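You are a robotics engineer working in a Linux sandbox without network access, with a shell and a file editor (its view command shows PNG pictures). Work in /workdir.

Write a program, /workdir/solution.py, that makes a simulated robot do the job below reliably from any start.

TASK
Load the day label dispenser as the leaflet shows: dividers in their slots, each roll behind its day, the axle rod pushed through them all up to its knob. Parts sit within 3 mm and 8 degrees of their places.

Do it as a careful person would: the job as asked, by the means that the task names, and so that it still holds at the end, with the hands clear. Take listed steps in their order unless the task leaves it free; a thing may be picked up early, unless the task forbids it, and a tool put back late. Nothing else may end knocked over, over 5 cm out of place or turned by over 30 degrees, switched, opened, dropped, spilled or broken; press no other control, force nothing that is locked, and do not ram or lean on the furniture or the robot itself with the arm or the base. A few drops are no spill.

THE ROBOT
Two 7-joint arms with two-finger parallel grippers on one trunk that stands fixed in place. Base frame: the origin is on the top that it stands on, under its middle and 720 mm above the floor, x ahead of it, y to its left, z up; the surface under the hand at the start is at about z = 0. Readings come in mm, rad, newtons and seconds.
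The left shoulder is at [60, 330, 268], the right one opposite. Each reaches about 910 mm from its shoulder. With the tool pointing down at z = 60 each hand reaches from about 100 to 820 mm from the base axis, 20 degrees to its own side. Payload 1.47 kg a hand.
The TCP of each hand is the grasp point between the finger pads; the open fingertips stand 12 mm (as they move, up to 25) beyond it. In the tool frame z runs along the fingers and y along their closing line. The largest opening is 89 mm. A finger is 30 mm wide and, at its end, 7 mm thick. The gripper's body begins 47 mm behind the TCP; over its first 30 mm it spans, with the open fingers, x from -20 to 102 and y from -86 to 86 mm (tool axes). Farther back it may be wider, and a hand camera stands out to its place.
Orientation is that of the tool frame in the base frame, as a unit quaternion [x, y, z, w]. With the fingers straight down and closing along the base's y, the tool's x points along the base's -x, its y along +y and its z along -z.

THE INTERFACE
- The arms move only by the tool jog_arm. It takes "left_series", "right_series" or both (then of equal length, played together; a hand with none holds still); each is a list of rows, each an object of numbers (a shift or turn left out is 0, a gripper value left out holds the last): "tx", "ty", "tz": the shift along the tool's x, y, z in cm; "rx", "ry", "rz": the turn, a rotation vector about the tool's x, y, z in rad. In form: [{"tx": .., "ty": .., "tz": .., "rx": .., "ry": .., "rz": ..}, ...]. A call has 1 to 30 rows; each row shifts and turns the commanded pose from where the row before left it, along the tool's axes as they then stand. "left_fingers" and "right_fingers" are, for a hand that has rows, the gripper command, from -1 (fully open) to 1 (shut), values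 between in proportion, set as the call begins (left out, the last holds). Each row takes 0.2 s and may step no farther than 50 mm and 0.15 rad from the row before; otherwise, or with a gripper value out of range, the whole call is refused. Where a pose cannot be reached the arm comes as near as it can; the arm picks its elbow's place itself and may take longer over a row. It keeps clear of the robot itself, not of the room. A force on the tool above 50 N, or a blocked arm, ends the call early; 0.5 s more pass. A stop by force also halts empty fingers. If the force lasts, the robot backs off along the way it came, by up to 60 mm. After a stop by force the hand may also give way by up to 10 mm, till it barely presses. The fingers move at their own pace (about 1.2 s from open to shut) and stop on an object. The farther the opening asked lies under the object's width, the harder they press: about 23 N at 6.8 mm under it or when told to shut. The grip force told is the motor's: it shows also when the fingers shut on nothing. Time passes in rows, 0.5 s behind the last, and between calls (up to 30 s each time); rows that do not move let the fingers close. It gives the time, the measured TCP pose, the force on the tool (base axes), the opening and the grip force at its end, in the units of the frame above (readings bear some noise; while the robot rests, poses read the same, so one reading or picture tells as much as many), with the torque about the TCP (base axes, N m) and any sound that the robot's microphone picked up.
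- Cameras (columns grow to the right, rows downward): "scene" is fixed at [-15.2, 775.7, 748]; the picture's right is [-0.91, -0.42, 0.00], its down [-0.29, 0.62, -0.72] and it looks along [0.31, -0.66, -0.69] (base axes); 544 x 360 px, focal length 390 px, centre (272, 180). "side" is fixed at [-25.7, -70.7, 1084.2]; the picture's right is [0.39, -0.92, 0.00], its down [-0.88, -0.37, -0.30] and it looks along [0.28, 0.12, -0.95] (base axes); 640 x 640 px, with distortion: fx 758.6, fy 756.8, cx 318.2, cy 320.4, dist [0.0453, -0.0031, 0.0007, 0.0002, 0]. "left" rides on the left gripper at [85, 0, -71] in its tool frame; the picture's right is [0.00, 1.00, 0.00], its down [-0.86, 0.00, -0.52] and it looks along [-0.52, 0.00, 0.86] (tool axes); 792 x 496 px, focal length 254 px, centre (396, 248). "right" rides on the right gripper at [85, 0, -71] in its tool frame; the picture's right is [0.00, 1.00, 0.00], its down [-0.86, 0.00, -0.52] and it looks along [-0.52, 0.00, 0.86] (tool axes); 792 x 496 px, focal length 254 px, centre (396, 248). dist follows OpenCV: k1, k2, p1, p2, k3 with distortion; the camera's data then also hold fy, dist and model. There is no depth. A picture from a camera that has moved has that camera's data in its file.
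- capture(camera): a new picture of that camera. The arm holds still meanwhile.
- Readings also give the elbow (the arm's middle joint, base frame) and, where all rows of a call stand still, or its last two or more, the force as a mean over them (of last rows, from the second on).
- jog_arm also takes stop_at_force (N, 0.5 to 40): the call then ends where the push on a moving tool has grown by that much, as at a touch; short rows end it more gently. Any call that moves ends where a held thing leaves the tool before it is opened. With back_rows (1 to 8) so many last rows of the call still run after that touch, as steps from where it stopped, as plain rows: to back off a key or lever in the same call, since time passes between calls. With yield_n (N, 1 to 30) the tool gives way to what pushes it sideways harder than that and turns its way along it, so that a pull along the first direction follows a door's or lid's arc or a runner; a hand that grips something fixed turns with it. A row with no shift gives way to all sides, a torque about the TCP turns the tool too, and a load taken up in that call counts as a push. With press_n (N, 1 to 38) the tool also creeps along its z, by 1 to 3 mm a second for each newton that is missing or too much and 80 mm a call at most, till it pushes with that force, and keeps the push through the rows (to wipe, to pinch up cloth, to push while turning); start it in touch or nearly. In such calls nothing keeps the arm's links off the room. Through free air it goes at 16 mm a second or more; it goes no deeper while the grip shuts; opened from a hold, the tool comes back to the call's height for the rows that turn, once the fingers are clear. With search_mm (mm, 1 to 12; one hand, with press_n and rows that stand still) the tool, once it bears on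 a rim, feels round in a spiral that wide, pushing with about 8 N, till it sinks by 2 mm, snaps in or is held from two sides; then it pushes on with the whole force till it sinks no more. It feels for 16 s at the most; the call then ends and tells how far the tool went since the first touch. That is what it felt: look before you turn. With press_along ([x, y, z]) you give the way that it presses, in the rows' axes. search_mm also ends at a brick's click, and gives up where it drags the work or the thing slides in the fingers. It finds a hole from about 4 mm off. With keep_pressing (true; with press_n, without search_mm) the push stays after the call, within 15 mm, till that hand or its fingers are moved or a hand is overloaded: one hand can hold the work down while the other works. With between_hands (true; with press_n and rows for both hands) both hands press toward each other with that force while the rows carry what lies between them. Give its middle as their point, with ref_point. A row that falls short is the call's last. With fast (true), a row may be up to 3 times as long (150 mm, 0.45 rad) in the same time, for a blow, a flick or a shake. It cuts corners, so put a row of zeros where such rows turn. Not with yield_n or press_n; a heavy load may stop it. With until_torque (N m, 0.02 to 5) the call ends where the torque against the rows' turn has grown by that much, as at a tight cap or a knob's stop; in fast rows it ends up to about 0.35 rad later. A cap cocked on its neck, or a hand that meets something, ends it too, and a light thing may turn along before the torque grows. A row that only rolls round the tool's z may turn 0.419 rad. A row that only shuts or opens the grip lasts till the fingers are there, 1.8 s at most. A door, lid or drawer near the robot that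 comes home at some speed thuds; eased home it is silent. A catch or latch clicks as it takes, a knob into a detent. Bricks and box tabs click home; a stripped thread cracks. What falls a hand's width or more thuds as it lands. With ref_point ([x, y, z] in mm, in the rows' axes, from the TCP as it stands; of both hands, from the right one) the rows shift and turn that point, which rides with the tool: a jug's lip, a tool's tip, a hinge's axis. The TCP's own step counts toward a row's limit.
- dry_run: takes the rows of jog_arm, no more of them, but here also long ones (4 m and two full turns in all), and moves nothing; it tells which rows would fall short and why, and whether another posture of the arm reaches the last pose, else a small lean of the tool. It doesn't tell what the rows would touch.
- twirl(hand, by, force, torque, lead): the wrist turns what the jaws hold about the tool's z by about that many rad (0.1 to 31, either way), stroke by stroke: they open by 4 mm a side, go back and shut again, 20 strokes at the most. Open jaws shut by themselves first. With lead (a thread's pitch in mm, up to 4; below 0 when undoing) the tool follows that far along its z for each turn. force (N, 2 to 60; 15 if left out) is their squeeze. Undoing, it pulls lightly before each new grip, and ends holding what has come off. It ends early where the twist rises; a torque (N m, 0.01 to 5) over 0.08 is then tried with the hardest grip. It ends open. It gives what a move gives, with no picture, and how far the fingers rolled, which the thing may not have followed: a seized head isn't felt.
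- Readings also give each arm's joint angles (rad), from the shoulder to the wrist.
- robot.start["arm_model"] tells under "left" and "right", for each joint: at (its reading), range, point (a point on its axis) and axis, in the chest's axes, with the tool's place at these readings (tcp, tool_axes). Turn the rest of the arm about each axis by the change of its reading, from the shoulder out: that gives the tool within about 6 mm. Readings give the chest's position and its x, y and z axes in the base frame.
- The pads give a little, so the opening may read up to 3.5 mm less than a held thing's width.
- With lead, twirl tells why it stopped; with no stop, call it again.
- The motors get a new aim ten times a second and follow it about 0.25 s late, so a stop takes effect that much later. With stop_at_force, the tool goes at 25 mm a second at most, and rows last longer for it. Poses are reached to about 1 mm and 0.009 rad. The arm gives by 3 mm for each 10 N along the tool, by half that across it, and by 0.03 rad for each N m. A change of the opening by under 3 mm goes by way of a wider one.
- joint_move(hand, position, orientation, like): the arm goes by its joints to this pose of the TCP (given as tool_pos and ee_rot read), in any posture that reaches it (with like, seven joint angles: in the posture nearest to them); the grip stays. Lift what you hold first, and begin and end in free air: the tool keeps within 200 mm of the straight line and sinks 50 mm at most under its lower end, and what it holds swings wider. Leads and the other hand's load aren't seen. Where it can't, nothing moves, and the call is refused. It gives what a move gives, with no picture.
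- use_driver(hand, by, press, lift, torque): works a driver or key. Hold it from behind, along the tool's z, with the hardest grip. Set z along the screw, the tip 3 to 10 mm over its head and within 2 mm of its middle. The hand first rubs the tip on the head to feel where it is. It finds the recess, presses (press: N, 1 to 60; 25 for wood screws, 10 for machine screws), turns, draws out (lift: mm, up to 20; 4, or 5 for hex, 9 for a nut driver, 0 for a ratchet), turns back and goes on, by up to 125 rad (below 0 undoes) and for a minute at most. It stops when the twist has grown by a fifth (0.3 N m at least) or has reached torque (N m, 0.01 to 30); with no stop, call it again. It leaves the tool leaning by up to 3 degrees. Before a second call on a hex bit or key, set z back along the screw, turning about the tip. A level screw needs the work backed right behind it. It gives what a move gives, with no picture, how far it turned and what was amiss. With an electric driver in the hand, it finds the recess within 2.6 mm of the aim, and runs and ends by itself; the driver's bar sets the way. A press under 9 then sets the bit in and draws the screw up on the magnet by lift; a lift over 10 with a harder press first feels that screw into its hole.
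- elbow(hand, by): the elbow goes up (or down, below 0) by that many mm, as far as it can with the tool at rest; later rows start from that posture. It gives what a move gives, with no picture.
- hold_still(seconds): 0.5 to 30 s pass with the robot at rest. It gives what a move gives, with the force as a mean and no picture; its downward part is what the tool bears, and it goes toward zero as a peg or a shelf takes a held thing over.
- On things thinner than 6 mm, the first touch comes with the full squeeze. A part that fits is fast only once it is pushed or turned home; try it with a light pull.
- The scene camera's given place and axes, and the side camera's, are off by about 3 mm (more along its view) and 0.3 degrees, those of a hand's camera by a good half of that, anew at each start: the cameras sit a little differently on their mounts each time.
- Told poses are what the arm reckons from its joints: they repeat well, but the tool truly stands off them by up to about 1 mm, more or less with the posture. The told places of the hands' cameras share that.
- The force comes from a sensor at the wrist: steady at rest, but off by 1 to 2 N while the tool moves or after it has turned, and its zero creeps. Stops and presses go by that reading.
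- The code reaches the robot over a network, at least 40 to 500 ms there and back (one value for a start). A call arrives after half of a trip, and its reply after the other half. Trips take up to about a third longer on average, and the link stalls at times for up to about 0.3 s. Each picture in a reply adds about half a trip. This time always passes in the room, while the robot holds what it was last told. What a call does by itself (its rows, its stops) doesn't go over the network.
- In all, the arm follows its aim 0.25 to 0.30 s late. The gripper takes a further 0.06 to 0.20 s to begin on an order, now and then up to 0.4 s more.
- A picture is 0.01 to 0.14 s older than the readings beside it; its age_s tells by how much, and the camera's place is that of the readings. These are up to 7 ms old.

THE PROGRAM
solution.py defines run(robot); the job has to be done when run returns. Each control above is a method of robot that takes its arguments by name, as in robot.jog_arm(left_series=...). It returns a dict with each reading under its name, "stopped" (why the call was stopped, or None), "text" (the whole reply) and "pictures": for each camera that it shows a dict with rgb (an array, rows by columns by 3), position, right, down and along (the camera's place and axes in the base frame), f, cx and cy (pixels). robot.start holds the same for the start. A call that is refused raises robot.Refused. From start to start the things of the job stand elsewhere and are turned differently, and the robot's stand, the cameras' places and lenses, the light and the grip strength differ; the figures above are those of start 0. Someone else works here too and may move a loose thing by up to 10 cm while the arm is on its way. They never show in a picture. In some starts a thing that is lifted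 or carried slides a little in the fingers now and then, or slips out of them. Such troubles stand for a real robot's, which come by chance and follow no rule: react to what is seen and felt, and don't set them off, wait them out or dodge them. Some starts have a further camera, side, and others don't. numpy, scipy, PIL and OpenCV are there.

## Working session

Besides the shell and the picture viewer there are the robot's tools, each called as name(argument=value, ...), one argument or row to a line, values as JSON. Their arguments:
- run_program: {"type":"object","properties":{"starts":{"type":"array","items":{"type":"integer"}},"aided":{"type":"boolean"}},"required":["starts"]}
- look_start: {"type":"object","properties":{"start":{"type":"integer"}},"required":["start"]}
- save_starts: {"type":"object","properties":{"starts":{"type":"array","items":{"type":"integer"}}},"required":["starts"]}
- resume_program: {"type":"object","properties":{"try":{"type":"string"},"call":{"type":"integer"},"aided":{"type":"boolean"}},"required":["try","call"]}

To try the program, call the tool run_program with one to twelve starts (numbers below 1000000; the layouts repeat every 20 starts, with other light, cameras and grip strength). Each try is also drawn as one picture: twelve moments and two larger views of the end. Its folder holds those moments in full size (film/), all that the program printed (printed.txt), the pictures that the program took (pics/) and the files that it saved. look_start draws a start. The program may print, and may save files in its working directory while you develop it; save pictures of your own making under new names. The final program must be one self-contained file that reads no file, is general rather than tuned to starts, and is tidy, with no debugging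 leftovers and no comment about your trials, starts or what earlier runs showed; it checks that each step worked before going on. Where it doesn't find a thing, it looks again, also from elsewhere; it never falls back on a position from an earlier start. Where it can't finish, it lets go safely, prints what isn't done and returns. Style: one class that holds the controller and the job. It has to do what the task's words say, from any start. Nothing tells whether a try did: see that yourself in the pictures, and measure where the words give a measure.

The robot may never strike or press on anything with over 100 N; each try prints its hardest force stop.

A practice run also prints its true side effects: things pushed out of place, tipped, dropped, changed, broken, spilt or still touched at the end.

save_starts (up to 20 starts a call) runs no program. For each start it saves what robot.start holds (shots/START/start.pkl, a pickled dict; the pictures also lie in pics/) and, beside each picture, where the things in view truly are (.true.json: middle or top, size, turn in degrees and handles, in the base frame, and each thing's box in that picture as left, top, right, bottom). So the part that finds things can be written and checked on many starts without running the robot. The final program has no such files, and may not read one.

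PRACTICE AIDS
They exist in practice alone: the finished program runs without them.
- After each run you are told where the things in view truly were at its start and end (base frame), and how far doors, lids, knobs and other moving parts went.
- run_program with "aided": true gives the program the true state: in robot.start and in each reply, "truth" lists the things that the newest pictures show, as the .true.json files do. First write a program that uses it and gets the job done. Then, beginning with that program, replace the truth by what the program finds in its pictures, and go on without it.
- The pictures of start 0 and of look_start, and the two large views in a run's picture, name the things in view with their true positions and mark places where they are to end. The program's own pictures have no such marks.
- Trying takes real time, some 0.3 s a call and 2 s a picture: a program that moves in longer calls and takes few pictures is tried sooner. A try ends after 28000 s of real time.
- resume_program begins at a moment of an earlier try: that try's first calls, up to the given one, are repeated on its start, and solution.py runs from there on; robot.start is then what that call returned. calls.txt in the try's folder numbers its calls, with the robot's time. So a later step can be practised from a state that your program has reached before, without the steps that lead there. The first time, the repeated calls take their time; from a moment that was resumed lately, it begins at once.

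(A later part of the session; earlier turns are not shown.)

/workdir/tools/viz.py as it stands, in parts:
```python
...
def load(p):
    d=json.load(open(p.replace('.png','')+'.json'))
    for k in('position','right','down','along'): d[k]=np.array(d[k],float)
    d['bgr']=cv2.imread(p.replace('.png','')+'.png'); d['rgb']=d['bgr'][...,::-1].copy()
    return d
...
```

resume_program(
  try="019_start54",
  call=82,
  aided=true,
)

```text
start 54: the program ran to its end; ended at 283 s after 97 calls; force stops 0; side effects: divider is still touched; picture: runs/023_start54/film.png
truly, at the start (base frame, mm): label dispenser middle [240.0, 36.0, 40.0], turned 20.0 degrees; monday label roll middle [318.0, 333.0, 35.0], turned -5.0 degrees; tuesday label roll middle [209.0, 285.0, 35.0], turned -5.0 degrees; wednesday label roll middle [307.0, 218.0, 35.0], turned -5.0 degrees; thursday label roll middle [220.0, 401.0, 35.0], turned -5.0 degrees; friday label roll middle [312.0, 276.0, 35.0], turned -5.0 degrees; saturday label roll middle [203.0, 228.0, 35.0], turned -5.0 degrees; sunday label roll middle [214.0, 343.0, 35.0], turned -5.0 degrees; divider middle [263.0, -174.0, 38.0], turned -90.0 degrees; divider middle [263.0, -214.0, 38.0], turned -90.0 degrees; divider middle [263.0, -254.0, 38.0], turned -90.0 degrees; divider middle [263.0, -294.0, 38.0], turned -90.0 degrees; divider middle [263.0, -334.0, 38.0], turned -90.0 degrees; divider middle [263.0, -374.0, 38.0], turned -90.0 degrees; axle rod middle [359.0, -274.0, 28.0], turned -180.0 degrees; day label leaflet middle [525.0, -23.0, 133.0], turned -92.0 degrees
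truly, at the end (base frame, mm): label dispenser middle [234.0, 30.0, 40.0], turned -90.0 degrees; monday label roll middle [318.0, 333.0, 35.0], turned -5.0 degrees; tuesday label roll middle [209.0, 285.0, 35.0], turned -5.0 degrees; wednesday label roll middle [307.0, 218.0, 35.0], turned -5.0 degrees; thursday label roll middle [220.0, 401.0, 35.0], turned -5.0 degrees; friday label roll middle [312.0, 276.0, 35.0], turned -5.0 degrees; saturday label roll middle [203.0, 228.0, 35.0], turned -5.0 degrees; sunday label roll middle [214.0, 343.0, 35.0], turned -5.0 degrees; divider middle [239.0, 114.0, 50.0], turned -90.0 degrees; divider middle [239.0, 78.0, 50.0], turned -90.0 degrees; divider middle [264.0, -259.0, 38.0], turned -90.0 degrees; divider middle [263.0, -300.0, 38.0], turned -90.0 degrees; divider middle [263.0, -340.0, 38.0], turned -90.0 degrees; divider middle [264.0, -380.0, 38.0], turned -90.0 degrees; axle rod middle [359.0, -277.0, 28.0], turned -180.0 degrees; divider rack middle [303.0, -279.0, 15.0], turned -90.0 degrees
8 ([-2.3, -0.6, 3.0], 3)
8 rack 2 0.69 90 0.61 [-1.2, -0.2, 0.3]
12 ([-0.0, -1.6, 2.8], 2)
19 rack 2 0.64 90 0.68 [0.8, -0.3, 0.7]
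16 ([0.9, -0.8, 2.9], 3)
30 rack 2 0.61 89 0.74 [1.1, -0.1, 0.1]
20 ([0.0, -1.8, 2.9], 0)
41 rack 2 0.64 90 0.66 [-0.1, -0.6, 0.3]
25 ([-1.3, 0.1, 2.8], 0)
52 rack 2 0.64 90 0.77 [0.1, 0.0, -0.0]
30 ([-1.5, 0.2, 2.9], 2)
63 rack 2 0.67 90 0.71 [-0.4, 0.2, -0.2]
35 ([-1.7, -1.8, 2.9], 2)
74 rack 2 0.64 90 0.64 [-0.8, -0.4, 0.4]
40 ([-0.8, 0.2, 2.9], 2)
84 rack 2 0.66 90 0.77 [0.9, 0.0, -0.1]
50 ([-0.8, 0.2, 3.0], 3)
94 rack 2 0.67 89 0.75 [-0.7, 0.2, -0.2]
DONE
```

```bash
cd /workdir; cat src/[1-9]*.py > solution.py; python3 -c "import solution"; ls runs/023_start54
```

```text
calls.txt
film
film.png
log.json
notes.txt
pics
printed.txt
solution.py
```

run_program(
  starts=[67,68,69,70,71,72,73,74,75,76],
  aided=true,
)

```text
start 67: the program ran to its end; ended at 623 s after 434 calls; force stops 0; side effects: none; picture: runs/024_start67/film.png
truly, at the start (base frame, mm): label dispenser middle [255.0, 142.0, 40.0], turned -74.0 degrees; monday label roll middle [305.0, 473.0, 35.0], turned 2.0 degrees; tuesday label roll middle [203.0, 412.0, 35.0], turned 2.0 degrees; wednesday label roll middle [310.0, 358.0, 35.0], turned 2.0 degrees; thursday label roll middle [199.0, 528.0, 35.0], turned 2.0 degrees; friday label roll middle [307.0, 416.0, 35.0], turned 2.0 degrees; saturday label roll middle [206.0, 354.0, 35.0], turned 2.0 degrees; sunday label roll middle [201.0, 470.0, 35.0], turned 2.0 degrees; divider middle [213.0, -74.0, 38.0], turned -90.0 degrees; divider middle [213.0, -114.0, 38.0], turned -90.0 degrees; divider middle [213.0, -154.0, 38.0], turned -90.0 degrees; divider middle [213.0, -194.0, 38.0], turned -90.0 degrees; divider middle [213.0, -234.0, 38.0], turned -90.0 degrees; divider middle [213.0, -274.0, 38.0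], turned -90.0 degrees; axle rod middle [309.0, -174.0, 28.0], turned -180.0 degrees; day label leaflet middle [470.0, 229.0, 133.0], turned -90.0 degrees
truly, at the end (base frame, mm): label dispenser middle [235.0, 148.0, 40.0], turned -90.0 degrees; monday label roll middle [240.0, 249.0, 47.0], turned 178.0 degrees; tuesday label roll middle [240.0, 214.0, 47.0], turned 0.0 degrees; wednesday label roll middle [239.0, 182.0, 47.0], turned 3.0 degrees; thursday label roll middle [239.0, 147.0, 47.0], turned 0.0 degrees; friday label roll middle [239.0, 113.0, 47.0], turned 0.0 degrees; saturday label roll middle [241.0, 80.0, 47.0], turned 0.0 degrees; sunday label roll middle [241.0, 47.0, 47.0], turned -1.0 degrees; divider middle [240.0, 234.0, 50.0], turned -90.0 degrees; divider middle [239.0, 200.0, 50.0], turned -90.0 degrees; divider middle [240.0, 165.0, 50.0], turned -90.0 degrees; divider middle [240.0, 132.0, 50.0], turned -90.0 degrees; divider middle [240.0, 97.0, 50.0], turned -90.0 degrees; divider middle [240.0, 64.0, 50.0], turned -90.0 degrees; axle rod middle [240.0, 137.0, 46.0], turned -180.0 degrees; roll cradle middle [255.0, 443.0, 15.0], turned -88.0 degrees
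The dispenser is loaded.
DONE

start 68: the program ran to its end; ended at 800 s after 463 calls; force stops 0; side effects: none; picture: runs/024_start68/film.png
truly, at the start (base frame, mm): label dispenser middle [244.0, 90.0, 40.0], turned -83.0 degrees; monday label roll middle [308.0, 397.0, 35.0], turned -2.0 degrees; tuesday label roll middle [202.0, 343.0, 35.0], turned -2.0 degrees; wednesday label roll middle [303.0, 281.0, 35.0], turned -2.0 degrees; thursday label roll middle [207.0, 459.0, 35.0], turned -2.0 degrees; friday label roll middle [306.0, 339.0, 35.0], turned -2.0 degrees; saturday label roll middle [200.0, 285.0, 35.0], turned -2.0 degrees; sunday label roll middle [204.0, 401.0, 35.0], turned -2.0 degrees; divider middle [260.0, -121.0, 38.0], turned -94.0 degrees; divider middle [258.0, -161.0, 38.0], turned -94.0 degrees; divider middle [255.0, -201.0, 38.0], turned -94.0 degrees; divider middle [253.0, -241.0, 38.0], turned -94.0 degrees; divider middle [250.0, -281.0, 38.0], turned -94.0 degrees; divider middle [248.0, -321.0, 38.0], turned -94.0 degrees; axle rod middle [349.0, -227.0, 28.0], turned 176.0 degrees; day label leaflet middle [558.0, 103.0, 133.0], turned -96.0 degrees
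truly, at the end (base frame, mm): label dispenser middle [244.0, 90.0, 40.0], turned -83.0 degrees; monday label roll middle [236.0, 190.0, 47.0], turned 5.0 degrees; tuesday label roll middle [241.0, 157.0, 47.0], turned 7.0 degrees; wednesday label roll middle [244.0, 123.0, 47.0], turned 9.0 degrees; thursday label roll middle [250.0, 90.0, 47.0], turned 7.0 degrees; friday label roll middle [253.0, 56.0, 47.0], turned 9.0 degrees; saturday label roll middle [258.0, 22.0, 47.0], turned 10.0 degrees; sunday label roll middle [261.0, -11.0, 47.0], turned 7.0 degrees; divider middle [238.0, 175.0, 50.0], turned -83.0 degrees; divider middle [242.0, 141.0, 50.0], turned -83.0 degrees; divider middle [246.0, 106.0, 50.0], turned -83.0 degrees; divider middle [252.0, 73.0, 50.0], turned -83.0 degrees; divider middle [255.0, 39.0, 50.0], turned -83.0 degrees; divider middle [259.0, 6.0, 50.0], turned -83.0 degrees; axle rod middle [251.0, 79.0, 46.0], turned -173.0 degrees; roll cradle middle [256.0, 370.0, 15.0], turned -92.0 degrees
197 the Tuesday roll slipped out of the left hand
The dispenser is loaded.
DONE

start 69: the program ran to its end; ended at 608 s after 441 calls; force stops 0; side effects: none; picture: runs/024_start69/film.png
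truly, at the start (base frame, mm): label dispenser middle [243.0, 100.0, 40.0], turned 153.0 degrees; monday label roll middle [322.0, 400.0, 35.0], turned -5.0 degrees; tuesday label roll middle [213.0, 351.0, 35.0], turned -5.0 degrees; wednesday label roll middle [312.0, 284.0, 35.0], turned -5.0 degrees; thursday label roll middle [223.0, 466.0, 35.0], turned -5.0 degrees; friday label roll middle [317.0, 342.0, 35.0], turned -5.0 degrees; saturday label roll middle [209.0, 293.0, 35.0], turned -5.0 degrees; sunday label roll middle [218.0, 408.0, 35.0], turned -5.0 degrees; divider middle [227.0, -123.0, 38.0], turned -84.0 degrees; divider middle [231.0, -163.0, 38.0], turned -84.0 degrees; divider middle [235.0, -202.0, 38.0], turned -84.0 degrees; divider middle [239.0, -242.0, 38.0], turned -84.0 degrees; divider middle [243.0, -282.0, 38.0], turned -84.0 degrees; divider middle [247.0, -322.0, 38.0], turned -84.0 degrees; axle rod middle [332.0, -213.0, 28.0], turned -174.0 degrees; day label leaflet middle [552.0, 113.0, 133.0], turned -92.0 degrees
truly, at the end (base frame, mm): label dispenser middle [235.0, 99.0, 40.0], turned -90.0 degrees; monday label roll middle [239.0, 199.0, 47.0], turned -1.0 degrees; tuesday label roll middle [240.0, 166.0, 47.0], turned 2.0 degrees; wednesday label roll middle [239.0, 133.0, 47.0], turned 0.0 degrees; thursday label roll middle [239.0, 99.0, 47.0], turned -1.0 degrees; friday label roll middle [239.0, 64.0, 47.0], turned 2.0 degrees; saturday label roll middle [241.0, 31.0, 47.0], turned 0.0 degrees; sunday label roll middle [240.0, -3.0, 47.0], turned -2.0 degrees; divider middle [239.0, 184.0, 50.0], turned -90.0 degrees; divider middle [240.0, 151.0, 50.0], turned -90.0 degrees; divider middle [239.0, 116.0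, 50.0], turned -90.0 degrees; divider middle [240.0, 82.0, 50.0], turned -90.0 degrees; divider middle [240.0, 48.0, 50.0], turned -90.0 degrees; divider middle [240.0, 14.0, 50.0], turned -89.0 degrees; axle rod middle [240.0, 87.0, 46.0], turned -180.0 degrees; roll cradle middle [268.0, 375.0, 15.0], turned -95.0 degrees
The dispenser is loaded.
DONE

start 70: the program ran to its end; ended at 728 s after 426 calls; force stops 0; side effects: none; picture: runs/024_start70/film.png
truly, at the start (base frame, mm): label dispenser middle [315.0, 85.0, 40.0], turned -85.0 degrees; monday label roll middle [332.0, 403.0, 35.0], turned -4.0 degrees; tuesday label roll middle [224.0, 353.0, 35.0], turned -4.0 degrees; wednesday label roll middle [324.0, 288.0, 35.0], turned -4.0 degrees; thursday label roll middle [232.0, 469.0, 35.0], turned -4.0 degrees; friday label roll middle [328.0, 346.0, 35.0], turned -4.0 degrees; saturday label roll middle [220.0, 295.0, 35.0], turned -4.0 degrees; sunday label roll middle [228.0, 411.0, 35.0], turned -4.0 degrees; divider middle [241.0, -116.0, 38.0], turned -92.0 degrees; divider middle [239.0, -156.0, 38.0], turned -92.0 degrees; divider middle [238.0, -196.0, 38.0], turned -92.0 degrees; divider middle [237.0, -236.0, 38.0], turned -92.0 degrees; divider middle [236.0, -276.0, 38.0], turned -92.0 degrees; divider middle [235.0, -316.0, 38.0], turned -92.0 degrees; axle rod middle [333.0, -219.0, 28.0], turned 178.0 degrees; day label leaflet middle [558.0, 81.0, 133.0], turned -94.0 degrees
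truly, at the end (base frame, mm): label dispenser middle [234.0, 97.0, 40.0], turned -90.0 degrees; monday label roll middle [238.0, 199.0, 47.0], turned 1.0 degrees; tuesday label roll middle [240.0, 165.0, 47.0], turned 0.0 degrees; wednesday label roll middle [238.0, 132.0, 47.0], turned 0.0 degrees; thursday label roll middle [239.0, 97.0, 47.0], turned 2.0 degrees; friday label roll middle [239.0, 63.0, 47.0], turned 0.0 degrees; saturday label roll middle [241.0, 29.0, 47.0], turned 0.0 degrees; sunday label roll middle [240.0, -5.0, 47.0], turned -2.0 degrees; divider middle [239.0, 183.0, 50.0], turned -90.0 degrees; divider middle [239.0, 149.0, 50.0], turned -90.0 degrees; divider middle [240.0, 114.0, 50.0], turned -90.0 degrees; divider middle [240.0, 82.0, 50.0], turned -90.0 degrees; divider middle [240.0, 46.0, 50.0], turned -90.0 degrees; divider middle [240.0, 12.0, 50.0], turned -90.0 degrees; axle rod middle [240.0, 85.0, 46.0], turned -180.0 degrees; roll cradle middle [279.0, 378.0, 15.0], turned -94.0 degrees
The dispenser is loaded.
DONE

start 71: the program ran to its end; ended at 652 s after 441 calls; force stops 0; side effects: none; picture: runs/024_start71/film.png
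truly, at the start (base frame, mm): label dispenser middle [309.0, 110.0, 40.0], turned -93.0 degrees; monday label roll middle [340.0, 409.0, 35.0], turned -2.0 degrees; tuesday label roll middle [234.0, 355.0, 35.0], turned -2.0 degrees; wednesday label roll middle [335.0, 293.0, 35.0], turned -2.0 degrees; thursday label roll middle [238.0, 471.0, 35.0], turned -2.0 degrees; friday label roll middle [337.0, 351.0, 35.0], turned -2.0 degrees; saturday label roll middle [231.0, 297.0, 35.0], turned -2.0 degrees; sunday label roll middle [236.0, 413.0, 35.0], turned -2.0 degrees; divider middle [255.0, -110.0, 38.0], turned -98.0 degrees; divider middle [249.0, -150.0, 38.0], turned -98.0 degrees; divider middle [244.0, -190.0, 38.0], turned -98.0 degrees; divider middle [238.0, -229.0, 38.0], turned -98.0 degrees; divider middle [232.0, -269.0, 38.0], turned -98.0 degrees; divider middle [226.0, -308.0, 38.0], turned -98.0 degrees; axle rod middle [335.0, -223.0, 28.0], turned 172.0 degrees; day label leaflet middle [576.0, 64.0, 133.0], turned -89.0 degrees
truly, at the end (base frame, mm): label dispenser middle [234.0, 105.0, 40.0], turned -90.0 degrees; monday label roll middle [240.0, 207.0, 47.0], turned 179.0 degrees; tuesday label roll middle [240.0, 172.0, 47.0], turned -2.0 degrees; wednesday label roll middle [239.0, 138.0, 47.0], turned 0.0 degrees; thursday label roll middle [238.0, 105.0, 47.0], turned 0.0 degrees; friday label roll middle [239.0, 71.0, 47.0], turned 0.0 degrees; saturday label roll middle [240.0, 37.0, 47.0], turned 0.0 degrees; sunday label roll middle [240.0, 3.0, 47.0], turned -2.0 degrees; divider middle [240.0, 191.0, 50.0], turned -90.0 degrees; divider middle [240.0, 157.0, 50.0], turned -90.0 degrees; divider middle [239.0, 122.0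, 50.0], turned -90.0 degrees; divider middle [240.0, 89.0, 50.0], turned -90.0 degrees; divider middle [240.0, 54.0, 50.0], turned -90.0 degrees; divider middle [239.0, 20.0, 50.0], turned -90.0 degrees; axle rod middle [240.0, 94.0, 46.0], turned -180.0 degrees; roll cradle middle [288.0, 382.0, 15.0], turned -92.0 degrees
173 the Monday roll slipped out of the left hand
The dispenser is loaded.
DONE

start 72: the program ran to its end; ended at 598 s after 424 calls; force stops 0; side effects: none; picture: runs/024_start72/film.png
truly, at the start (base frame, mm): label dispenser middle [258.0, 86.0, 40.0], turned -94.0 degrees; monday label roll middle [309.0, 402.0, 35.0], turned -4.0 degrees; tuesday label roll middle [201.0, 352.0, 35.0], turned -4.0 degrees; wednesday label roll middle [300.0, 287.0, 35.0], turned -4.0 degrees; thursday label roll middle [210.0, 468.0, 35.0], turned -4.0 degrees; friday label roll middle [305.0, 344.0, 35.0], turned -4.0 degrees; saturday label roll middle [197.0, 294.0, 35.0], turned -4.0 degrees; sunday label roll middle [205.0, 410.0, 35.0], turned -4.0 degrees; divider middle [223.0, -127.0, 38.0], turned -94.0 degrees; divider middle [221.0, -167.0, 38.0], turned -94.0 degrees; divider middle [218.0, -207.0, 38.0], turned -94.0 degrees; divider middle [216.0, -247.0, 38.0], turned -94.0 degrees; divider middle [213.0, -287.0, 38.0], turned -94.0 degrees; divider middle [211.0, -327.0, 38.0], turned -94.0 degrees; axle rod middle [312.0, -233.0, 28.0], turned 176.0 degrees; day label leaflet middle [561.0, 56.0, 133.0], turned -101.0 degrees
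truly, at the end (base frame, mm): label dispenser middle [258.0, 86.0, 40.0], turned -94.0 degrees; monday label roll middle [271.0, 186.0, 47.0], turned -4.0 degrees; tuesday label roll middle [268.0, 151.0, 47.0], turned -8.0 degrees; wednesday label roll middle [265.0, 118.0, 47.0], turned -5.0 degrees; thursday label roll middle [262.0, 84.0, 47.0], turned -4.0 degrees; friday label roll middle [260.0, 51.0, 47.0], turned -6.0 degrees; saturday label roll middle [258.0, 17.0, 47.0], turned -5.0 degrees; sunday label roll middle [256.0, -15.0, 47.0], turned -5.0 degrees; divider middle [270.0, 171.0, 50.0], turned -94.0 degrees; divider middle [267.0, 136.0, 50.0], turned -94.0 degrees; divider middle [265.0, 102.0, 50.0], turned -94.0 degrees; divider middle [262.0, 68.0, 50.0], turned -94.0 degrees; divider middle [259.0, 35.0, 50.0], turned -94.0 degrees; divider middle [257.0, 1.0, 50.0], turned -94.0 degrees; axle rod middle [262.0, 74.0, 46.0], turned 176.0 degrees; roll cradle middle [256.0, 377.0, 15.0], turned -94.0 degrees
The dispenser is loaded.
DONE

start 73: the program ran to its end; ended at 801 s after 451 calls; force stops 0; side effects: none; picture: runs/024_start73/film.png
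truly, at the start (base frame, mm): label dispenser middle [240.0, 154.0, 40.0], turned -163.0 degrees; monday label roll middle [337.0, 458.0, 35.0], turned -12.0 degrees; tuesday label roll middle [223.0, 424.0, 35.0], turned -12.0 degrees; wednesday label roll middle [312.0, 345.0, 35.0], turned -12.0 degrees; thursday label roll middle [248.0, 537.0, 35.0], turned -12.0 degrees; friday label roll middle [325.0, 401.0, 35.0], turned -12.0 degrees; saturday label roll middle [211.0, 367.0, 35.0], turned -12.0 degrees; sunday label roll middle [236.0, 480.0, 35.0], turned -12.0 degrees; divider middle [250.0, -55.0, 38.0], turned -90.0 degrees; divider middle [250.0, -95.0, 38.0], turned -90.0 degrees; divider middle [250.0, -135.0, 38.0], turned -90.0 degrees; divider middle [250.0, -175.0, 38.0], turned -90.0 degrees; divider middle [250.0, -215.0, 38.0], turned -90.0 degrees; divider middle [250.0, -255.0, 38.0], turned -90.0 degrees; axle rod middle [345.0, -155.0, 28.0], turned -180.0 degrees; day label leaflet middle [586.0, 141.0, 133.0], turned -89.0 degrees
truly, at the end (base frame, mm): label dispenser middle [234.0, 156.0, 40.0], turned -90.0 degrees; monday label roll middle [240.0, 258.0, 47.0], turned -179.0 degrees; tuesday label roll middle [239.0, 224.0, 47.0], turned -2.0 degrees; wednesday label roll middle [239.0, 191.0, 47.0], turned 3.0 degrees; thursday label roll middle [239.0, 156.0, 47.0], turned 0.0 degrees; friday label roll middle [239.0, 123.0, 47.0], turned 0.0 degrees; saturday label roll middle [240.0, 89.0, 47.0], turned 0.0 degrees; sunday label roll middle [239.0, 55.0, 47.0], turned -2.0 degrees; divider middle [239.0, 242.0, 50.0], turned -90.0 degrees; divider middle [239.0, 209.0, 50.0], turned -90.0 degrees; divider middle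 [239.0, 173.0, 50.0], turned -90.0 degrees; divider middle [239.0, 139.0, 50.0], turned -90.0 degrees; divider middle [240.0, 107.0, 50.0], turned -90.0 degrees; divider middle [240.0, 73.0, 49.0], turned -90.0 degrees; axle rod middle [240.0, 145.0, 46.0], turned -180.0 degrees; roll cradle middle [281.0, 441.0, 15.0], turned -102.0 degrees
The dispenser is loaded.
DONE

start 74: the program ran to its end; ended at 590 s after 442 calls; force stops 0; side effects: none; picture: runs/024_start74/film.png
truly, at the start (base frame, mm): label dispenser middle [240.0, 36.0, 40.0], turned 20.0 degrees; monday label roll middle [318.0, 333.0, 35.0], turned -5.0 degrees; tuesday label roll middle [209.0, 285.0, 35.0], turned -5.0 degrees; wednesday label roll middle [307.0, 218.0, 35.0], turned -5.0 degrees; thursday label roll middle [220.0, 401.0, 35.0], turned -5.0 degrees; friday label roll middle [312.0, 276.0, 35.0], turned -5.0 degrees; saturday label roll middle [203.0, 228.0, 35.0], turned -5.0 degrees; sunday label roll middle [214.0, 343.0, 35.0], turned -5.0 degrees; divider middle [263.0, -174.0, 38.0], turned -90.0 degrees; divider middle [263.0, -214.0, 38.0], turned -90.0 degrees; divider middle [263.0, -254.0, 38.0], turned -90.0 degrees; divider middle [263.0, -294.0, 38.0], turned -90.0 degrees; divider middle [263.0, -334.0, 38.0], turned -90.0 degrees; divider middle [263.0, -374.0, 38.0], turned -90.0 degrees; axle rod middle [359.0, -274.0, 28.0], turned -180.0 degrees; day label leaflet middle [525.0, -23.0, 133.0], turned -92.0 degrees
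truly, at the end (base frame, mm): label dispenser middle [235.0, 31.0, 40.0], turned -90.0 degrees; monday label roll middle [239.0, 132.0, 47.0], turned 0.0 degrees; tuesday label roll middle [240.0, 99.0, 47.0], turned 3.0 degrees; wednesday label roll middle [239.0, 64.0, 47.0], turned 0.0 degrees; thursday label roll middle [241.0, 30.0, 47.0], turned 0.0 degrees; friday label roll middle [239.0, -4.0, 47.0], turned 0.0 degrees; saturday label roll middle [241.0, -36.0, 47.0], turned 0.0 degrees; sunday label roll middle [240.0, -71.0, 47.0], turned 0.0 degrees; divider middle [239.0, 116.0, 50.0], turned -90.0 degrees; divider middle [239.0, 83.0, 50.0], turned -90.0 degrees; divider middle [240.0, 47.0, 50.0], turned -90.0 degrees; divider middle [240.0, 13.0, 50.0], turned -90.0 degrees; divider middle [240.0, -21.0, 50.0], turned -90.0 degrees; divider middle [240.0, -55.0, 50.0], turned -90.0 degrees; axle rod middle [240.0, 19.0, 46.0], turned -180.0 degrees; roll cradle middle [264.0, 309.0, 15.0], turned -95.0 degrees
The dispenser is loaded.
DONE

start 75: the program ran to its end; ended at 762 s after 425 calls; force stops 0; side effects: none; picture: runs/024_start75/film.png
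truly, at the start (base frame, mm): label dispenser middle [172.0, 132.0, 40.0], turned -78.0 degrees; monday label roll middle [297.0, 443.0, 35.0], turned -6.0 degrees; tuesday label roll middle [187.0, 397.0, 35.0], turned -6.0 degrees; wednesday label roll middle [284.0, 328.0, 35.0], turned -6.0 degrees; thursday label roll middle [200.0, 512.0, 35.0], turned -6.0 degrees; friday label roll middle [290.0, 386.0, 35.0], turned -6.0 degrees; saturday label roll middle [181.0, 339.0, 35.0], turned -6.0 degrees; sunday label roll middle [193.0, 455.0, 35.0], turned -6.0 degrees; divider middle [213.0, -74.0, 38.0], turned -90.0 degrees; divider middle [213.0, -114.0, 38.0], turned -90.0 degrees; divider middle [213.0, -154.0, 38.0], turned -90.0 degrees; divider middle [213.0, -194.0, 38.0], turned -90.0 degrees; divider middle [213.0, -234.0, 38.0], turned -90.0 degrees; divider middle [213.0, -274.0, 38.0], turned -90.0 degrees; axle rod middle [309.0, -174.0, 28.0], turned -180.0 degrees; day label leaflet middle [490.0, 134.0, 133.0], turned -87.0 degrees
truly, at the end (base frame, mm): label dispenser middle [236.0, 136.0, 40.0], turned -91.0 degrees; monday label roll middle [243.0, 237.0, 47.0], turned 178.0 degrees; tuesday label roll middle [241.0, 204.0, 47.0], turned -1.0 degrees; wednesday label roll middle [241.0, 168.0, 47.0], turned 1.0 degrees; thursday label roll middle [241.0, 137.0, 47.0], turned -1.0 degrees; friday label roll middle [240.0, 101.0, 47.0], turned -1.0 degrees; saturday label roll middle [240.0, 68.0, 47.0], turned -1.0 degrees; sunday label roll middle [241.0, 35.0, 47.0], turned 1.0 degrees; divider middle [242.0, 222.0, 50.0], turned -91.0 degrees; divider middle [241.0, 188.0, 49.0], turned -91.0 degrees; divider middle [242.0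, 153.0, 50.0], turned -91.0 degrees; divider middle [241.0, 119.0, 50.0], turned -91.0 degrees; divider middle [240.0, 85.0, 50.0], turned -91.0 degrees; divider middle [240.0, 51.0, 50.0], turned -91.0 degrees; axle rod middle [242.0, 124.0, 46.0], turned 179.0 degrees; roll cradle middle [243.0, 420.0, 15.0], turned -96.0 degrees
The dispenser is loaded.
DONE

start 76: the program ran to its end; ended at 697 s after 454 calls; force stops 0; side effects: none; picture: runs/024_start76/film.png
truly, at the start (base frame, mm): label dispenser middle [254.0, 4.0, 40.0], turned 143.0 degrees; monday label roll middle [317.0, 322.0, 35.0], turned -1.0 degrees; tuesday label roll middle [212.0, 265.0, 35.0], turned -1.0 degrees; wednesday label roll middle [315.0, 206.0, 35.0], turned -1.0 degrees; thursday label roll middle [215.0, 381.0, 35.0], turned -1.0 degrees; friday label roll middle [316.0, 264.0, 35.0], turned -1.0 degrees; saturday label roll middle [211.0, 208.0, 35.0], turned -1.0 degrees; sunday label roll middle [213.0, 323.0, 35.0], turned -1.0 degrees; divider middle [252.0, -205.0, 38.0], turned -92.0 degrees; divider middle [250.0, -245.0, 38.0], turned -92.0 degrees; divider middle [249.0, -285.0, 38.0], turned -92.0 degrees; divider middle [247.0, -325.0, 38.0], turned -92.0 degrees; divider middle [246.0, -365.0, 38.0], turned -92.0 degrees; divider middle [244.0, -405.0, 38.0], turned -92.0 degrees; axle rod middle [343.0, -309.0, 28.0], turned 178.0 degrees; day label leaflet middle [565.0, 26.0, 133.0], turned -92.0 degrees
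truly, at the end (base frame, mm): label dispenser middle [234.0, 8.0, 40.0], turned -90.0 degrees; monday label roll middle [239.0, 108.0, 47.0], turned 0.0 degrees; tuesday label roll middle [240.0, 75.0, 47.0], turned 0.0 degrees; wednesday label roll middle [238.0, 41.0, 47.0], turned 0.0 degrees; thursday label roll middle [240.0, 7.0, 47.0], turned -2.0 degrees; friday label roll middle [238.0, -27.0, 47.0], turned 0.0 degrees; saturday label roll middle [238.0, -61.0, 47.0], turned -1.0 degrees; sunday label roll middle [238.0, -94.0, 47.0], turned -1.0 degrees; divider middle [239.0, 93.0, 50.0], turned -90.0 degrees; divider middle [239.0, 60.0, 50.0], turned -90.0 degrees; divider middle [240.0, 24.0, 50.0], turned -90.0 degrees; divider middle [239.0, -9.0, 50.0], turned -90.0 degrees; divider middle [240.0, -43.0, 50.0], turned -90.0 degrees; divider middle [240.0, -77.0, 50.0], turned -90.0 degrees; axle rod middle [239.0, -3.0, 46.0], turned -180.0 degrees; divider rack middle [288.0, -307.0, 15.0], turned -92.0 degrees
The dispenser is loaded.
DONE
```

```bash
cd /workdir; python3 tools/ev.py 024 | cut -c1-200; grep -h " slide " runs/024*/notes.txt
```

```text
024_start67 434 str 1 seats 6 rolls [0.4, 1.6, -0.2, 1.0, 1.2, 0.4, -0.4] div [-1.5, -1.3, -0.1, -0.9, 0.3, -0.5] rod [11.]
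024_start68 463 str 0 seats 7 rolls [1.2, 0.7, 1.0, 0.7, 1.0, 1.6, 0.9] div [-0.6, -0.2, 1.3, 0.9, 1.3, 0.7] rod [11.8]
     197 TROUBLE the Tuesday roll slipped out of the left hand
      slide 38 divider ['set_divider:896', 'carry:338'] d=[1.0, 1.0, 3.0] tilt 2 t=79.7 held 14s z=100
024_start69 441 str 0 seats 10 rolls [1.4, 0.6, -0.2, 0.0, 1.2, 0.4, 0.6] div [-0.5, -1.3, -0.1, 0.1, 0.3, 0.5] rod [12.]
024_start70 426 str 0 seats 6 rolls [-0.6, -0.4, -1.2, 0.0, 0.2, 0.4, 0.6] div [-1.5, -1.3, -0.1, -1.9, 0.3, 0.5] rod [12.]
024_start71 441 str 0 seats 6 rolls [-0.6, 0.6, 0.8, 0.0, 0.2, 0.4, 0.6] div [-1.5, -1.3, -0.1, -0.9, 0.3, 0.5] rod [11.]
     173 TROUBLE the Monday roll slipped out of the left hand
024_start72 424 str 0 seats 6 rolls [0.7, 2.1, 1.4, 1.7, 1.0, 1.2, -0.5] div [-1.1, 0.2, 0.5, 0.8, 0.1, 0.4] rod [11.7]
024_start73 450 str 4 seats 6 rolls [-0.6, -0.4, -1.2, 0.0, -0.8, -0.6, -0.4] div [-1.5, -2.3, -0.1, 0.1, -1.7, -1.5] rod [11.]
      slide 40 divider ['fetch_divider:852', 'lift:322'] d=[1.0, 0.0, 4.0] tilt 2 t=96.6 held 2s z=154
024_start74 442 str 3 seats 6 rolls [0.4, -0.4, 0.8, 1.0, 1.2, -0.6, 0.6] div [-0.5, -1.3, 0.9, 1.1, 1.3, 1.5] rod [12.]
024_start75 424 str 1 seats 6 rolls [0.3, -0.5, 1.7, -1.1, 1.1, 0.3, -0.5] div [-1.6, -1.4, -0.2, 0.0, 0.2, 0.4] rod [11.9]
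024_start76 454 str 2 seats 6 rolls [1.4, 0.6, 0.8, 1.0, 1.2, 1.4, 0.6] div [-0.5, -1.3, 0.9, 0.1, 0.3, 0.5] rod [11.]
      slide 329 saturday label ['load_roll:1015', 'set_roll:979'] d=[-1.0, 0.0, 3.0] tilt 90 t=529.8 held 4s z=166
      slide 49 divider ['set_divider:888', 'carry:338'] d=[2.0, 0.0, 5.0] tilt 3 t=123.0 held 7s z=154
259 slide 3 1.7 48.5
239 slide 1 -1.8 49.1
364 slide 6 1.8 48.0
281 slide 4 -2.0 47.6
177 slide 0 1.8 47.3
325 slide 6 -1.6 47.3
224 slide 1 1.8 46.8
```

View /workdir/runs/024_start73/film.png

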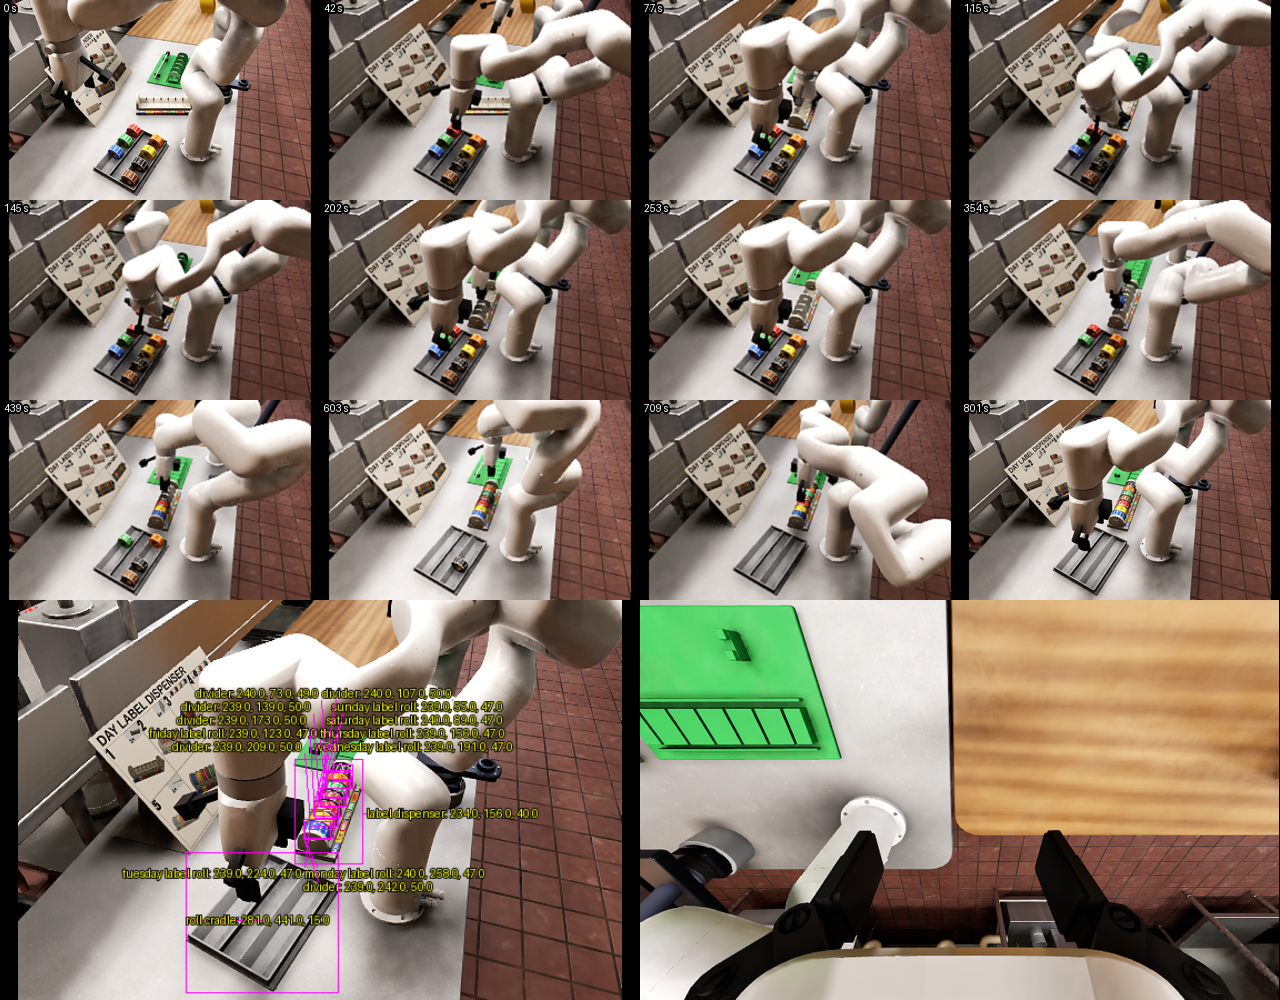

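```bash
cd /workdir; ls tmp/*.png | head -50 | tr '\n' ' '; python3 - <<'E'
import cv2,glob,numpy as np
F=sorted(glob.glob('/workdir/runs/024_start73/pics/*left.png'),key=lambda f:int(f.split('/')[-1].split('_')[0]))
a=cv2.imread(F[-3]); b=cv2.imread(F[1])
cv2.imwrite('/workdir/tmp/a.png',np.vstack([cv2.resize(i,None,fx=1.6,fy=1.6,interpolation=cv2.INTER_CUBIC) for i in(a,b)]))
E
```

```text
tmp/a.png tmp/m.png 
```

View /workdir/tmp/a.png

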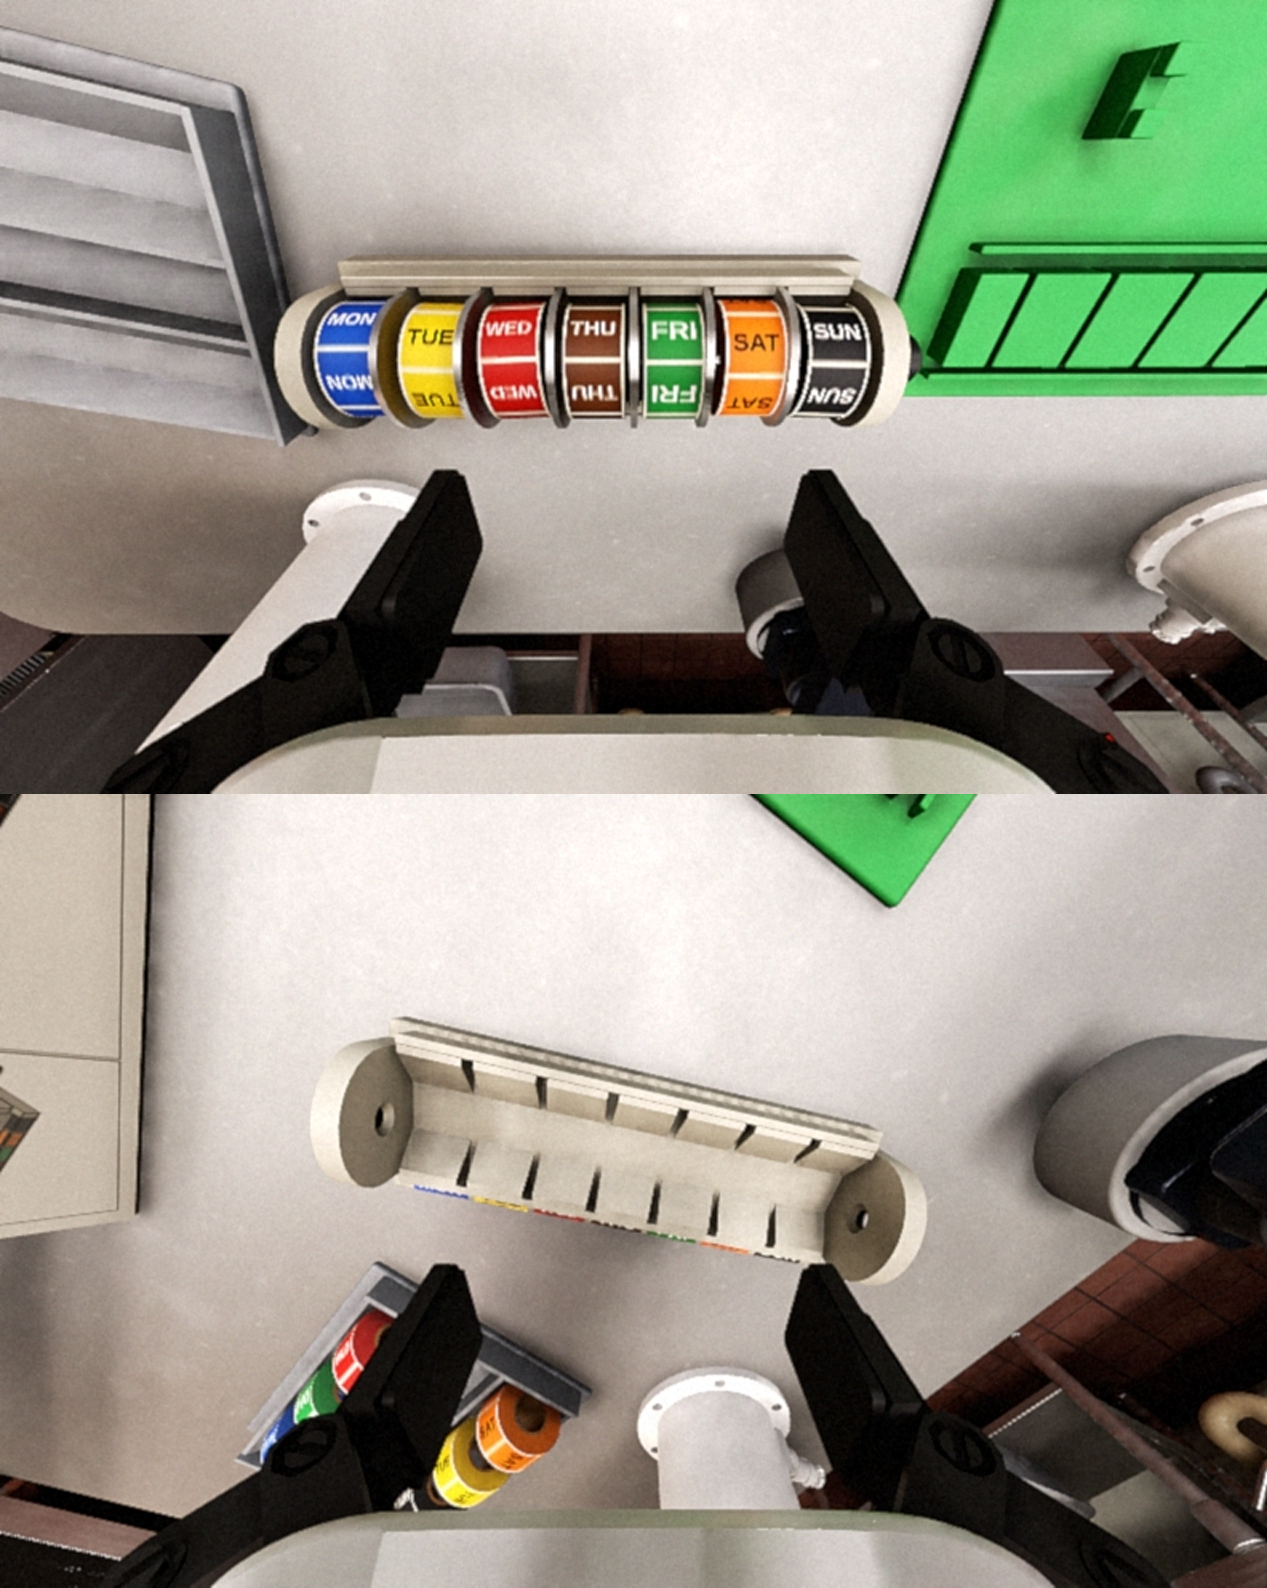

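```bash
cd /workdir; grep -E " (seat|held|divider right|follow right) " runs/024_start69/notes.txt | head -50 | cut -c1-150; grep -E " (seat|held) " runs/024_start68/notes.txt | head -8 | cut -c1-150
```

```text
24 follow right [0.87, 0.58, 0.7] 306 [0.0, -1.0, 0.2, -0.0, -0.0, 0.4]
34 follow right [0.79, 0.52, 0.62] 308 [-1.6, -1.1, -0.6, -0.0, -0.0, 0.4]
46 follow right [0.84, 0.64, 0.51] 280 [-0.2, 0.4, -0.3, -0.0, 0.0, 0.0]
47 held 0.53 [0.1, -0.1, 0.5] 0.81 74 [0.0, -0.4, -1.4, -0.1, -0.0, -0.0]
49 seat [0, 0] [-0.0, -0.3, -0.3] [0.1, -0.7, 0.5]
55 follow right [0.76, 0.56, 0.44] 280 [0.1, -0.0, 0.1, -0.0, 0.0, 0.1]
55 divider right 0 0.76 [-0.5, 0.0, 0.3] -0.49 [[0.8, 0.5, 1.1], 0]
67 follow right [0.86, 0.6, 0.53] 278 [-0.3, -0.1, 0.5, -0.0, 0.0, -0.0]
68 held 0.46 [0.1, -0.1, 0.5] 0.87 82 [0.0, -0.3, -1.7, 0.1, -0.0, 0.0]
70 seat [0, 0] [0.2, -0.5, -0.4] [-0.2, -2.1, 0.8]
76 follow right [0.72, 0.47, 0.42] 285 [0.1, 0.2, -0.3, -0.0, 0.0, 0.0]
76 divider right 1 0.7 [-0.1, 0.2, -0.6] 0.12 [[1.3, 1.1, 0.9], 0]
88 follow right [0.85, 0.56, 0.48] 264 [0.0, 0.1, 0.2, 0.0, 0.0, -0.0]
89 held 0.5 [0.2, -0.5, 0.8] 0.87 83 [0.0, -0.3, -1.8, -0.8, -0.0, -0.0]
91 seat [0, 0] [-0.8, -0.4, -0.8] [1.3, -2.5, 1.5]
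97 follow right [0.69, 0.44, 0.37] 285 [0.0, -0.0, 0.0, -0.0, 0.0, 0.0]
97 divider right 2 0.69 [-0.9, -0.2, 0.2] -1.48 [[0.4, -0.2, 0.7], 1]
109 follow right [0.79, 0.51, 0.46] 246 [0.0, -0.1, 0.4, 0.0, 0.0, -0.0]
110 held 0.49 [0.2, 0.1, 0.7] 0.9 82 [0.0, -0.9, -1.0, 1.4, 0.0, 0.0]
112 seat [0, 0] [-0.4, -0.3, -0.5] [0.3, -1.1, -0.3]
118 follow right [0.65, 0.42, 0.31] 268 [-0.4, 0.2, -0.2, -0.0, 0.0, -0.1]
118 divider right 3 0.74 [-0.3, 0.2, -0.1] -0.2 [[0.9, 0.5, 0.5], 0]
130 follow right [0.79, 0.49, 0.45] 223 [0.2, -0.1, 0.5, -0.0, 0.0, 0.1]
131 held 0.47 [0.4, 1.0, 1.1] 0.93 82 [0.0, -1.4, -1.0, -0.1, -0.0, -0.0]
133 seat [0, 0] [-0.8, -0.1, 11.8] [0.4, -0.6, -0.7]
136 follow right [0.83, 0.5, 0.48] 220 [0.3, -0.3, -0.0, -0.0, 0.0, 0.0]
137 held 0.44 [0.3, 1.2, 0.7] 0.94 82 [0.0, 0.4, 1.2, 0.0, -0.0, 0.0]
139 seat [0, 0] [-0.1, -0.4, -0.6] [-2.2, -0.7, 0.3]
145 follow right [0.59, 0.34, 0.26] 252 [-0.2, 0.1, -0.2, -0.0, 0.0, -0.0]
145 divider right 4 0.78 [0.1, 0.2, -0.0] 0.19 [[0.9, 0.6, 0.2], 0]
157 follow right [0.74, 0.45, 0.52] 187 [0.2, -0.0, 0.3, -0.0, 0.0, 0.0]
158 held 0.48 [1.1, 0.7, -0.5] 0.93 82 [0.0, -1.1, 0.0, -0.2, -0.0, -0.0]
160 seat [0, 0] [-0.9, 0.0, 12.9] [-0.2, 0.0, 0.5]
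163 follow right [0.73, 0.46, 0.51] 192 [0.2, -0.1, 0.0, 0.0, 0.0, -0.0]
164 held 0.48 [1.0, 0.8, -0.4] 0.9 84 [0.0, -0.1, 0.9, -0.3, -0.0, -0.0]
166 seat [0, 0] [-0.8, 0.3, 13.0] [-2.0, -0.4, -1.3]
169 follow right [0.74, 0.45, 0.55] 192 [-0.2, 0.2, -0.0, -0.0, 0.0, 0.1]
170 held 0.43 [1.1, 0.6, -0.3] 0.93 84 [0.0, 0.6, -1.6, 2.2, -0.0, 0.0]
172 seat [0, 1] [-0.7, -0.2, 12.9] [-1.8, 0.0, 0.0]
175 follow right [0.74, 0.45, 0.46] 191 [0.0, 0.2, 0.2, 0.0, 0.0, 0.0]
176 held 0.44 [1.0, 0.3, -0.5] 0.9 82 [0.0, 0.1, 1.0, -1.5, 0.0, -0.0]
178 seat [0, -1] [0.4, -0.5, -0.5] [-2.4, -0.8, 1.3]
184 follow right [0.62, 0.41, 0.38] 225 [-0.0, -1.1, -0.7, -0.0, 0.0, -0.0]
184 divider right 5 0.77 [-0.2, 0.0, -0.0] -0.2 [[0.9, 1.1, 0.5], 0]
388 held rod 0.74 84 [-0.0, -0.0, -1.1, 0.0, 0.0, -0.0] [[2.2, 0.5, 0.7], 90]
404 follow right [0.57, 0.37, 0.35] 148 [-0.7, -0.9, 1.1, -0.0, 0.0, 0.6]
413 follow right [0.56, 0.39, 0.31] 147 [0.0, 0.1, -0.1, -0.0, 0.0, -0.1]
34 held 0.56 [0.1, -0.1, 0.0] 0.92 83 [0.0, -0.6, -2.6, -2.0, -0.0, 0.0]
37 held 0.62 [0.1, -0.2, 0.1] 0.98 83 [0.0, -0.0, 0.5, 0.8, -0.0, 0.0]
39 seat [0, 0] [0.5, 0.2, 3.8] [0.8, 0.2, 0.4]
43 held 0.56 [0.1, -0.2, 0.0] 0.89 84 [0.0, -0.3, -2.9, -1.8, -0.0, 0.0]
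46 held 0.6 [0.1, -0.3, 0.1] 0.93 83 [0.0, 0.2, 0.6, -0.0, -0.0, 0.0]
48 seat [0, 0] [-0.0, 0.1, 0.7] [-0.2, -1.0, 4.1]
67 held 0.57 [0.1, 0.1, 0.5] 0.87 82 [0.0, -0.8, -0.5, -0.7, -0.0, 0.0]
69 seat [0, 0] [-0.7, 0.3, 0.3] [0.0, -0.5, 3.1]
```

```bash
cd /workdir; grep -E "^[0-9]+ rack 0.03" runs/0*/notes.txt | cut -c1-150; cat > tmp/moved.py <<'E'
import json,glob,numpy as np,sys
for run in sorted(glob.glob('/workdir/runs/0*')):
    try: L=json.load(open(run+'/log.json'))
    except Exception: continue
    last={}
    for r in L:
        if 'truth' not in r: continue
        for t in r['truth']:
            if t[0]=='divider': continue
            if t[0] in last:
                p=last[t[0]]; d=np.linalg.norm(np.subtract(t[1],p[1]))
                near=min(np.linalg.norm(np.subtract(x,r[h+'_tool_pos'])) for x in(t[1],) for h in('left','right'))
                held=[v['N']['name'] for k,v in r['own']['held']['D']] if 'own' in r else None
                if d>12 and abs(t[1][2]-p[1][2])<3 and t[1][2]<42 and 'slide_disp' not in r.get('tag','') and (near>70 or 'roll' not in t[0] and 'rod' not in t[0]): print(run[-11:],r['n'],r.get('tag','')[:50],t[0],p[1:3],t[1:3],r['t'])
            last[t[0]]=t
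E
python3 tmp/moved.py | cut -c1-200 | head -40
```

```text
runs/017_start56/notes.txt:51 rack 0.03 62 0.1 [-0.5, -0.4, 0.0]
/008_start0 19 over dispenser label dispenser [[240.0, 160.0, 40.0], 164.0] [[252.0, 113.0, 40.0], 164.0] 33.1
008_start23 19 over dispenser label dispenser [[283.0, 141.0, 40.0], 58.0] [[257.0, 143.0, 40.0], 57.0] 25.4
008_start23 20 over dispenser label dispenser [[257.0, 143.0, 40.0], 57.0] [[245.0, 149.0, 40.0], -57.0] 32.0
011_start42 28 square_up:669 glide:270 label dispenser [[216.0, 94.0, 40.0], -76.0] [[233.0, 91.0, 40.0], -76.0] 54.4
012_start43 28 square_up:690 glide:270 label dispenser [[282.0, 141.0, 40.0], 58.0] [[245.0, 143.0, 40.0], 57.0] 59.7
012_start44 28 square_up:690 glide:270 label dispenser [[232.0, 134.0, 40.0], 174.0] [[238.0, 99.0, 40.0], 174.0] 61.3
012_start44 34 set_divider:757 fetch_divider:715 travel:516 swing label dispenser [[235.0, 97.0, 40.0], -90.0] [[179.0, 116.0, 40.0], -88.0] 74.9
012_start45 27 square_up:690 glide:270 label dispenser [[234.0, 117.0, 40.0], 142.0] [[243.0, 98.0, 40.0], 142.0] 61.0
012_start46 27 square_up:690 glide:270 label dispenser [[239.0, 125.0, 40.0], 29.0] [[240.0, 103.0, 40.0], 29.0] 58.1
012_start46 34 set_divider:757 fetch_divider:715 travel:516 swing label dispenser [[234.0, 108.0, 40.0], -90.0] [[140.0, 81.0, 40.0], -88.0] 73.1
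012_start47 28 square_up:690 glide:270 label dispenser [[255.0, 142.0, 40.0], -74.0] [[237.0, 143.0, 40.0], -74.0] 59.1
012_start50 28 square_up:690 glide:270 label dispenser [[315.0, 85.0, 40.0], -85.0] [[236.0, 92.0, 40.0], -86.0] 63.7
012_start51 28 square_up:690 glide:270 label dispenser [[309.0, 110.0, 40.0], -93.0] [[235.0, 103.0, 40.0], -93.0] 59.9
017_start56 54 set_divider:864 fetch_divider:822 travel:372 swing divider rack [[288.0, -307.0, 15.0], -92.0] [[329.0, -326.0, 15.0], -106.0] 114.5
017_start57 34 set_divider:864 fetch_divider:822 travel:372 swing label dispenser [[235.0, 116.0, 40.0], -90.0] [[161.0, 107.0, 40.0], -80.0] 85.4
```

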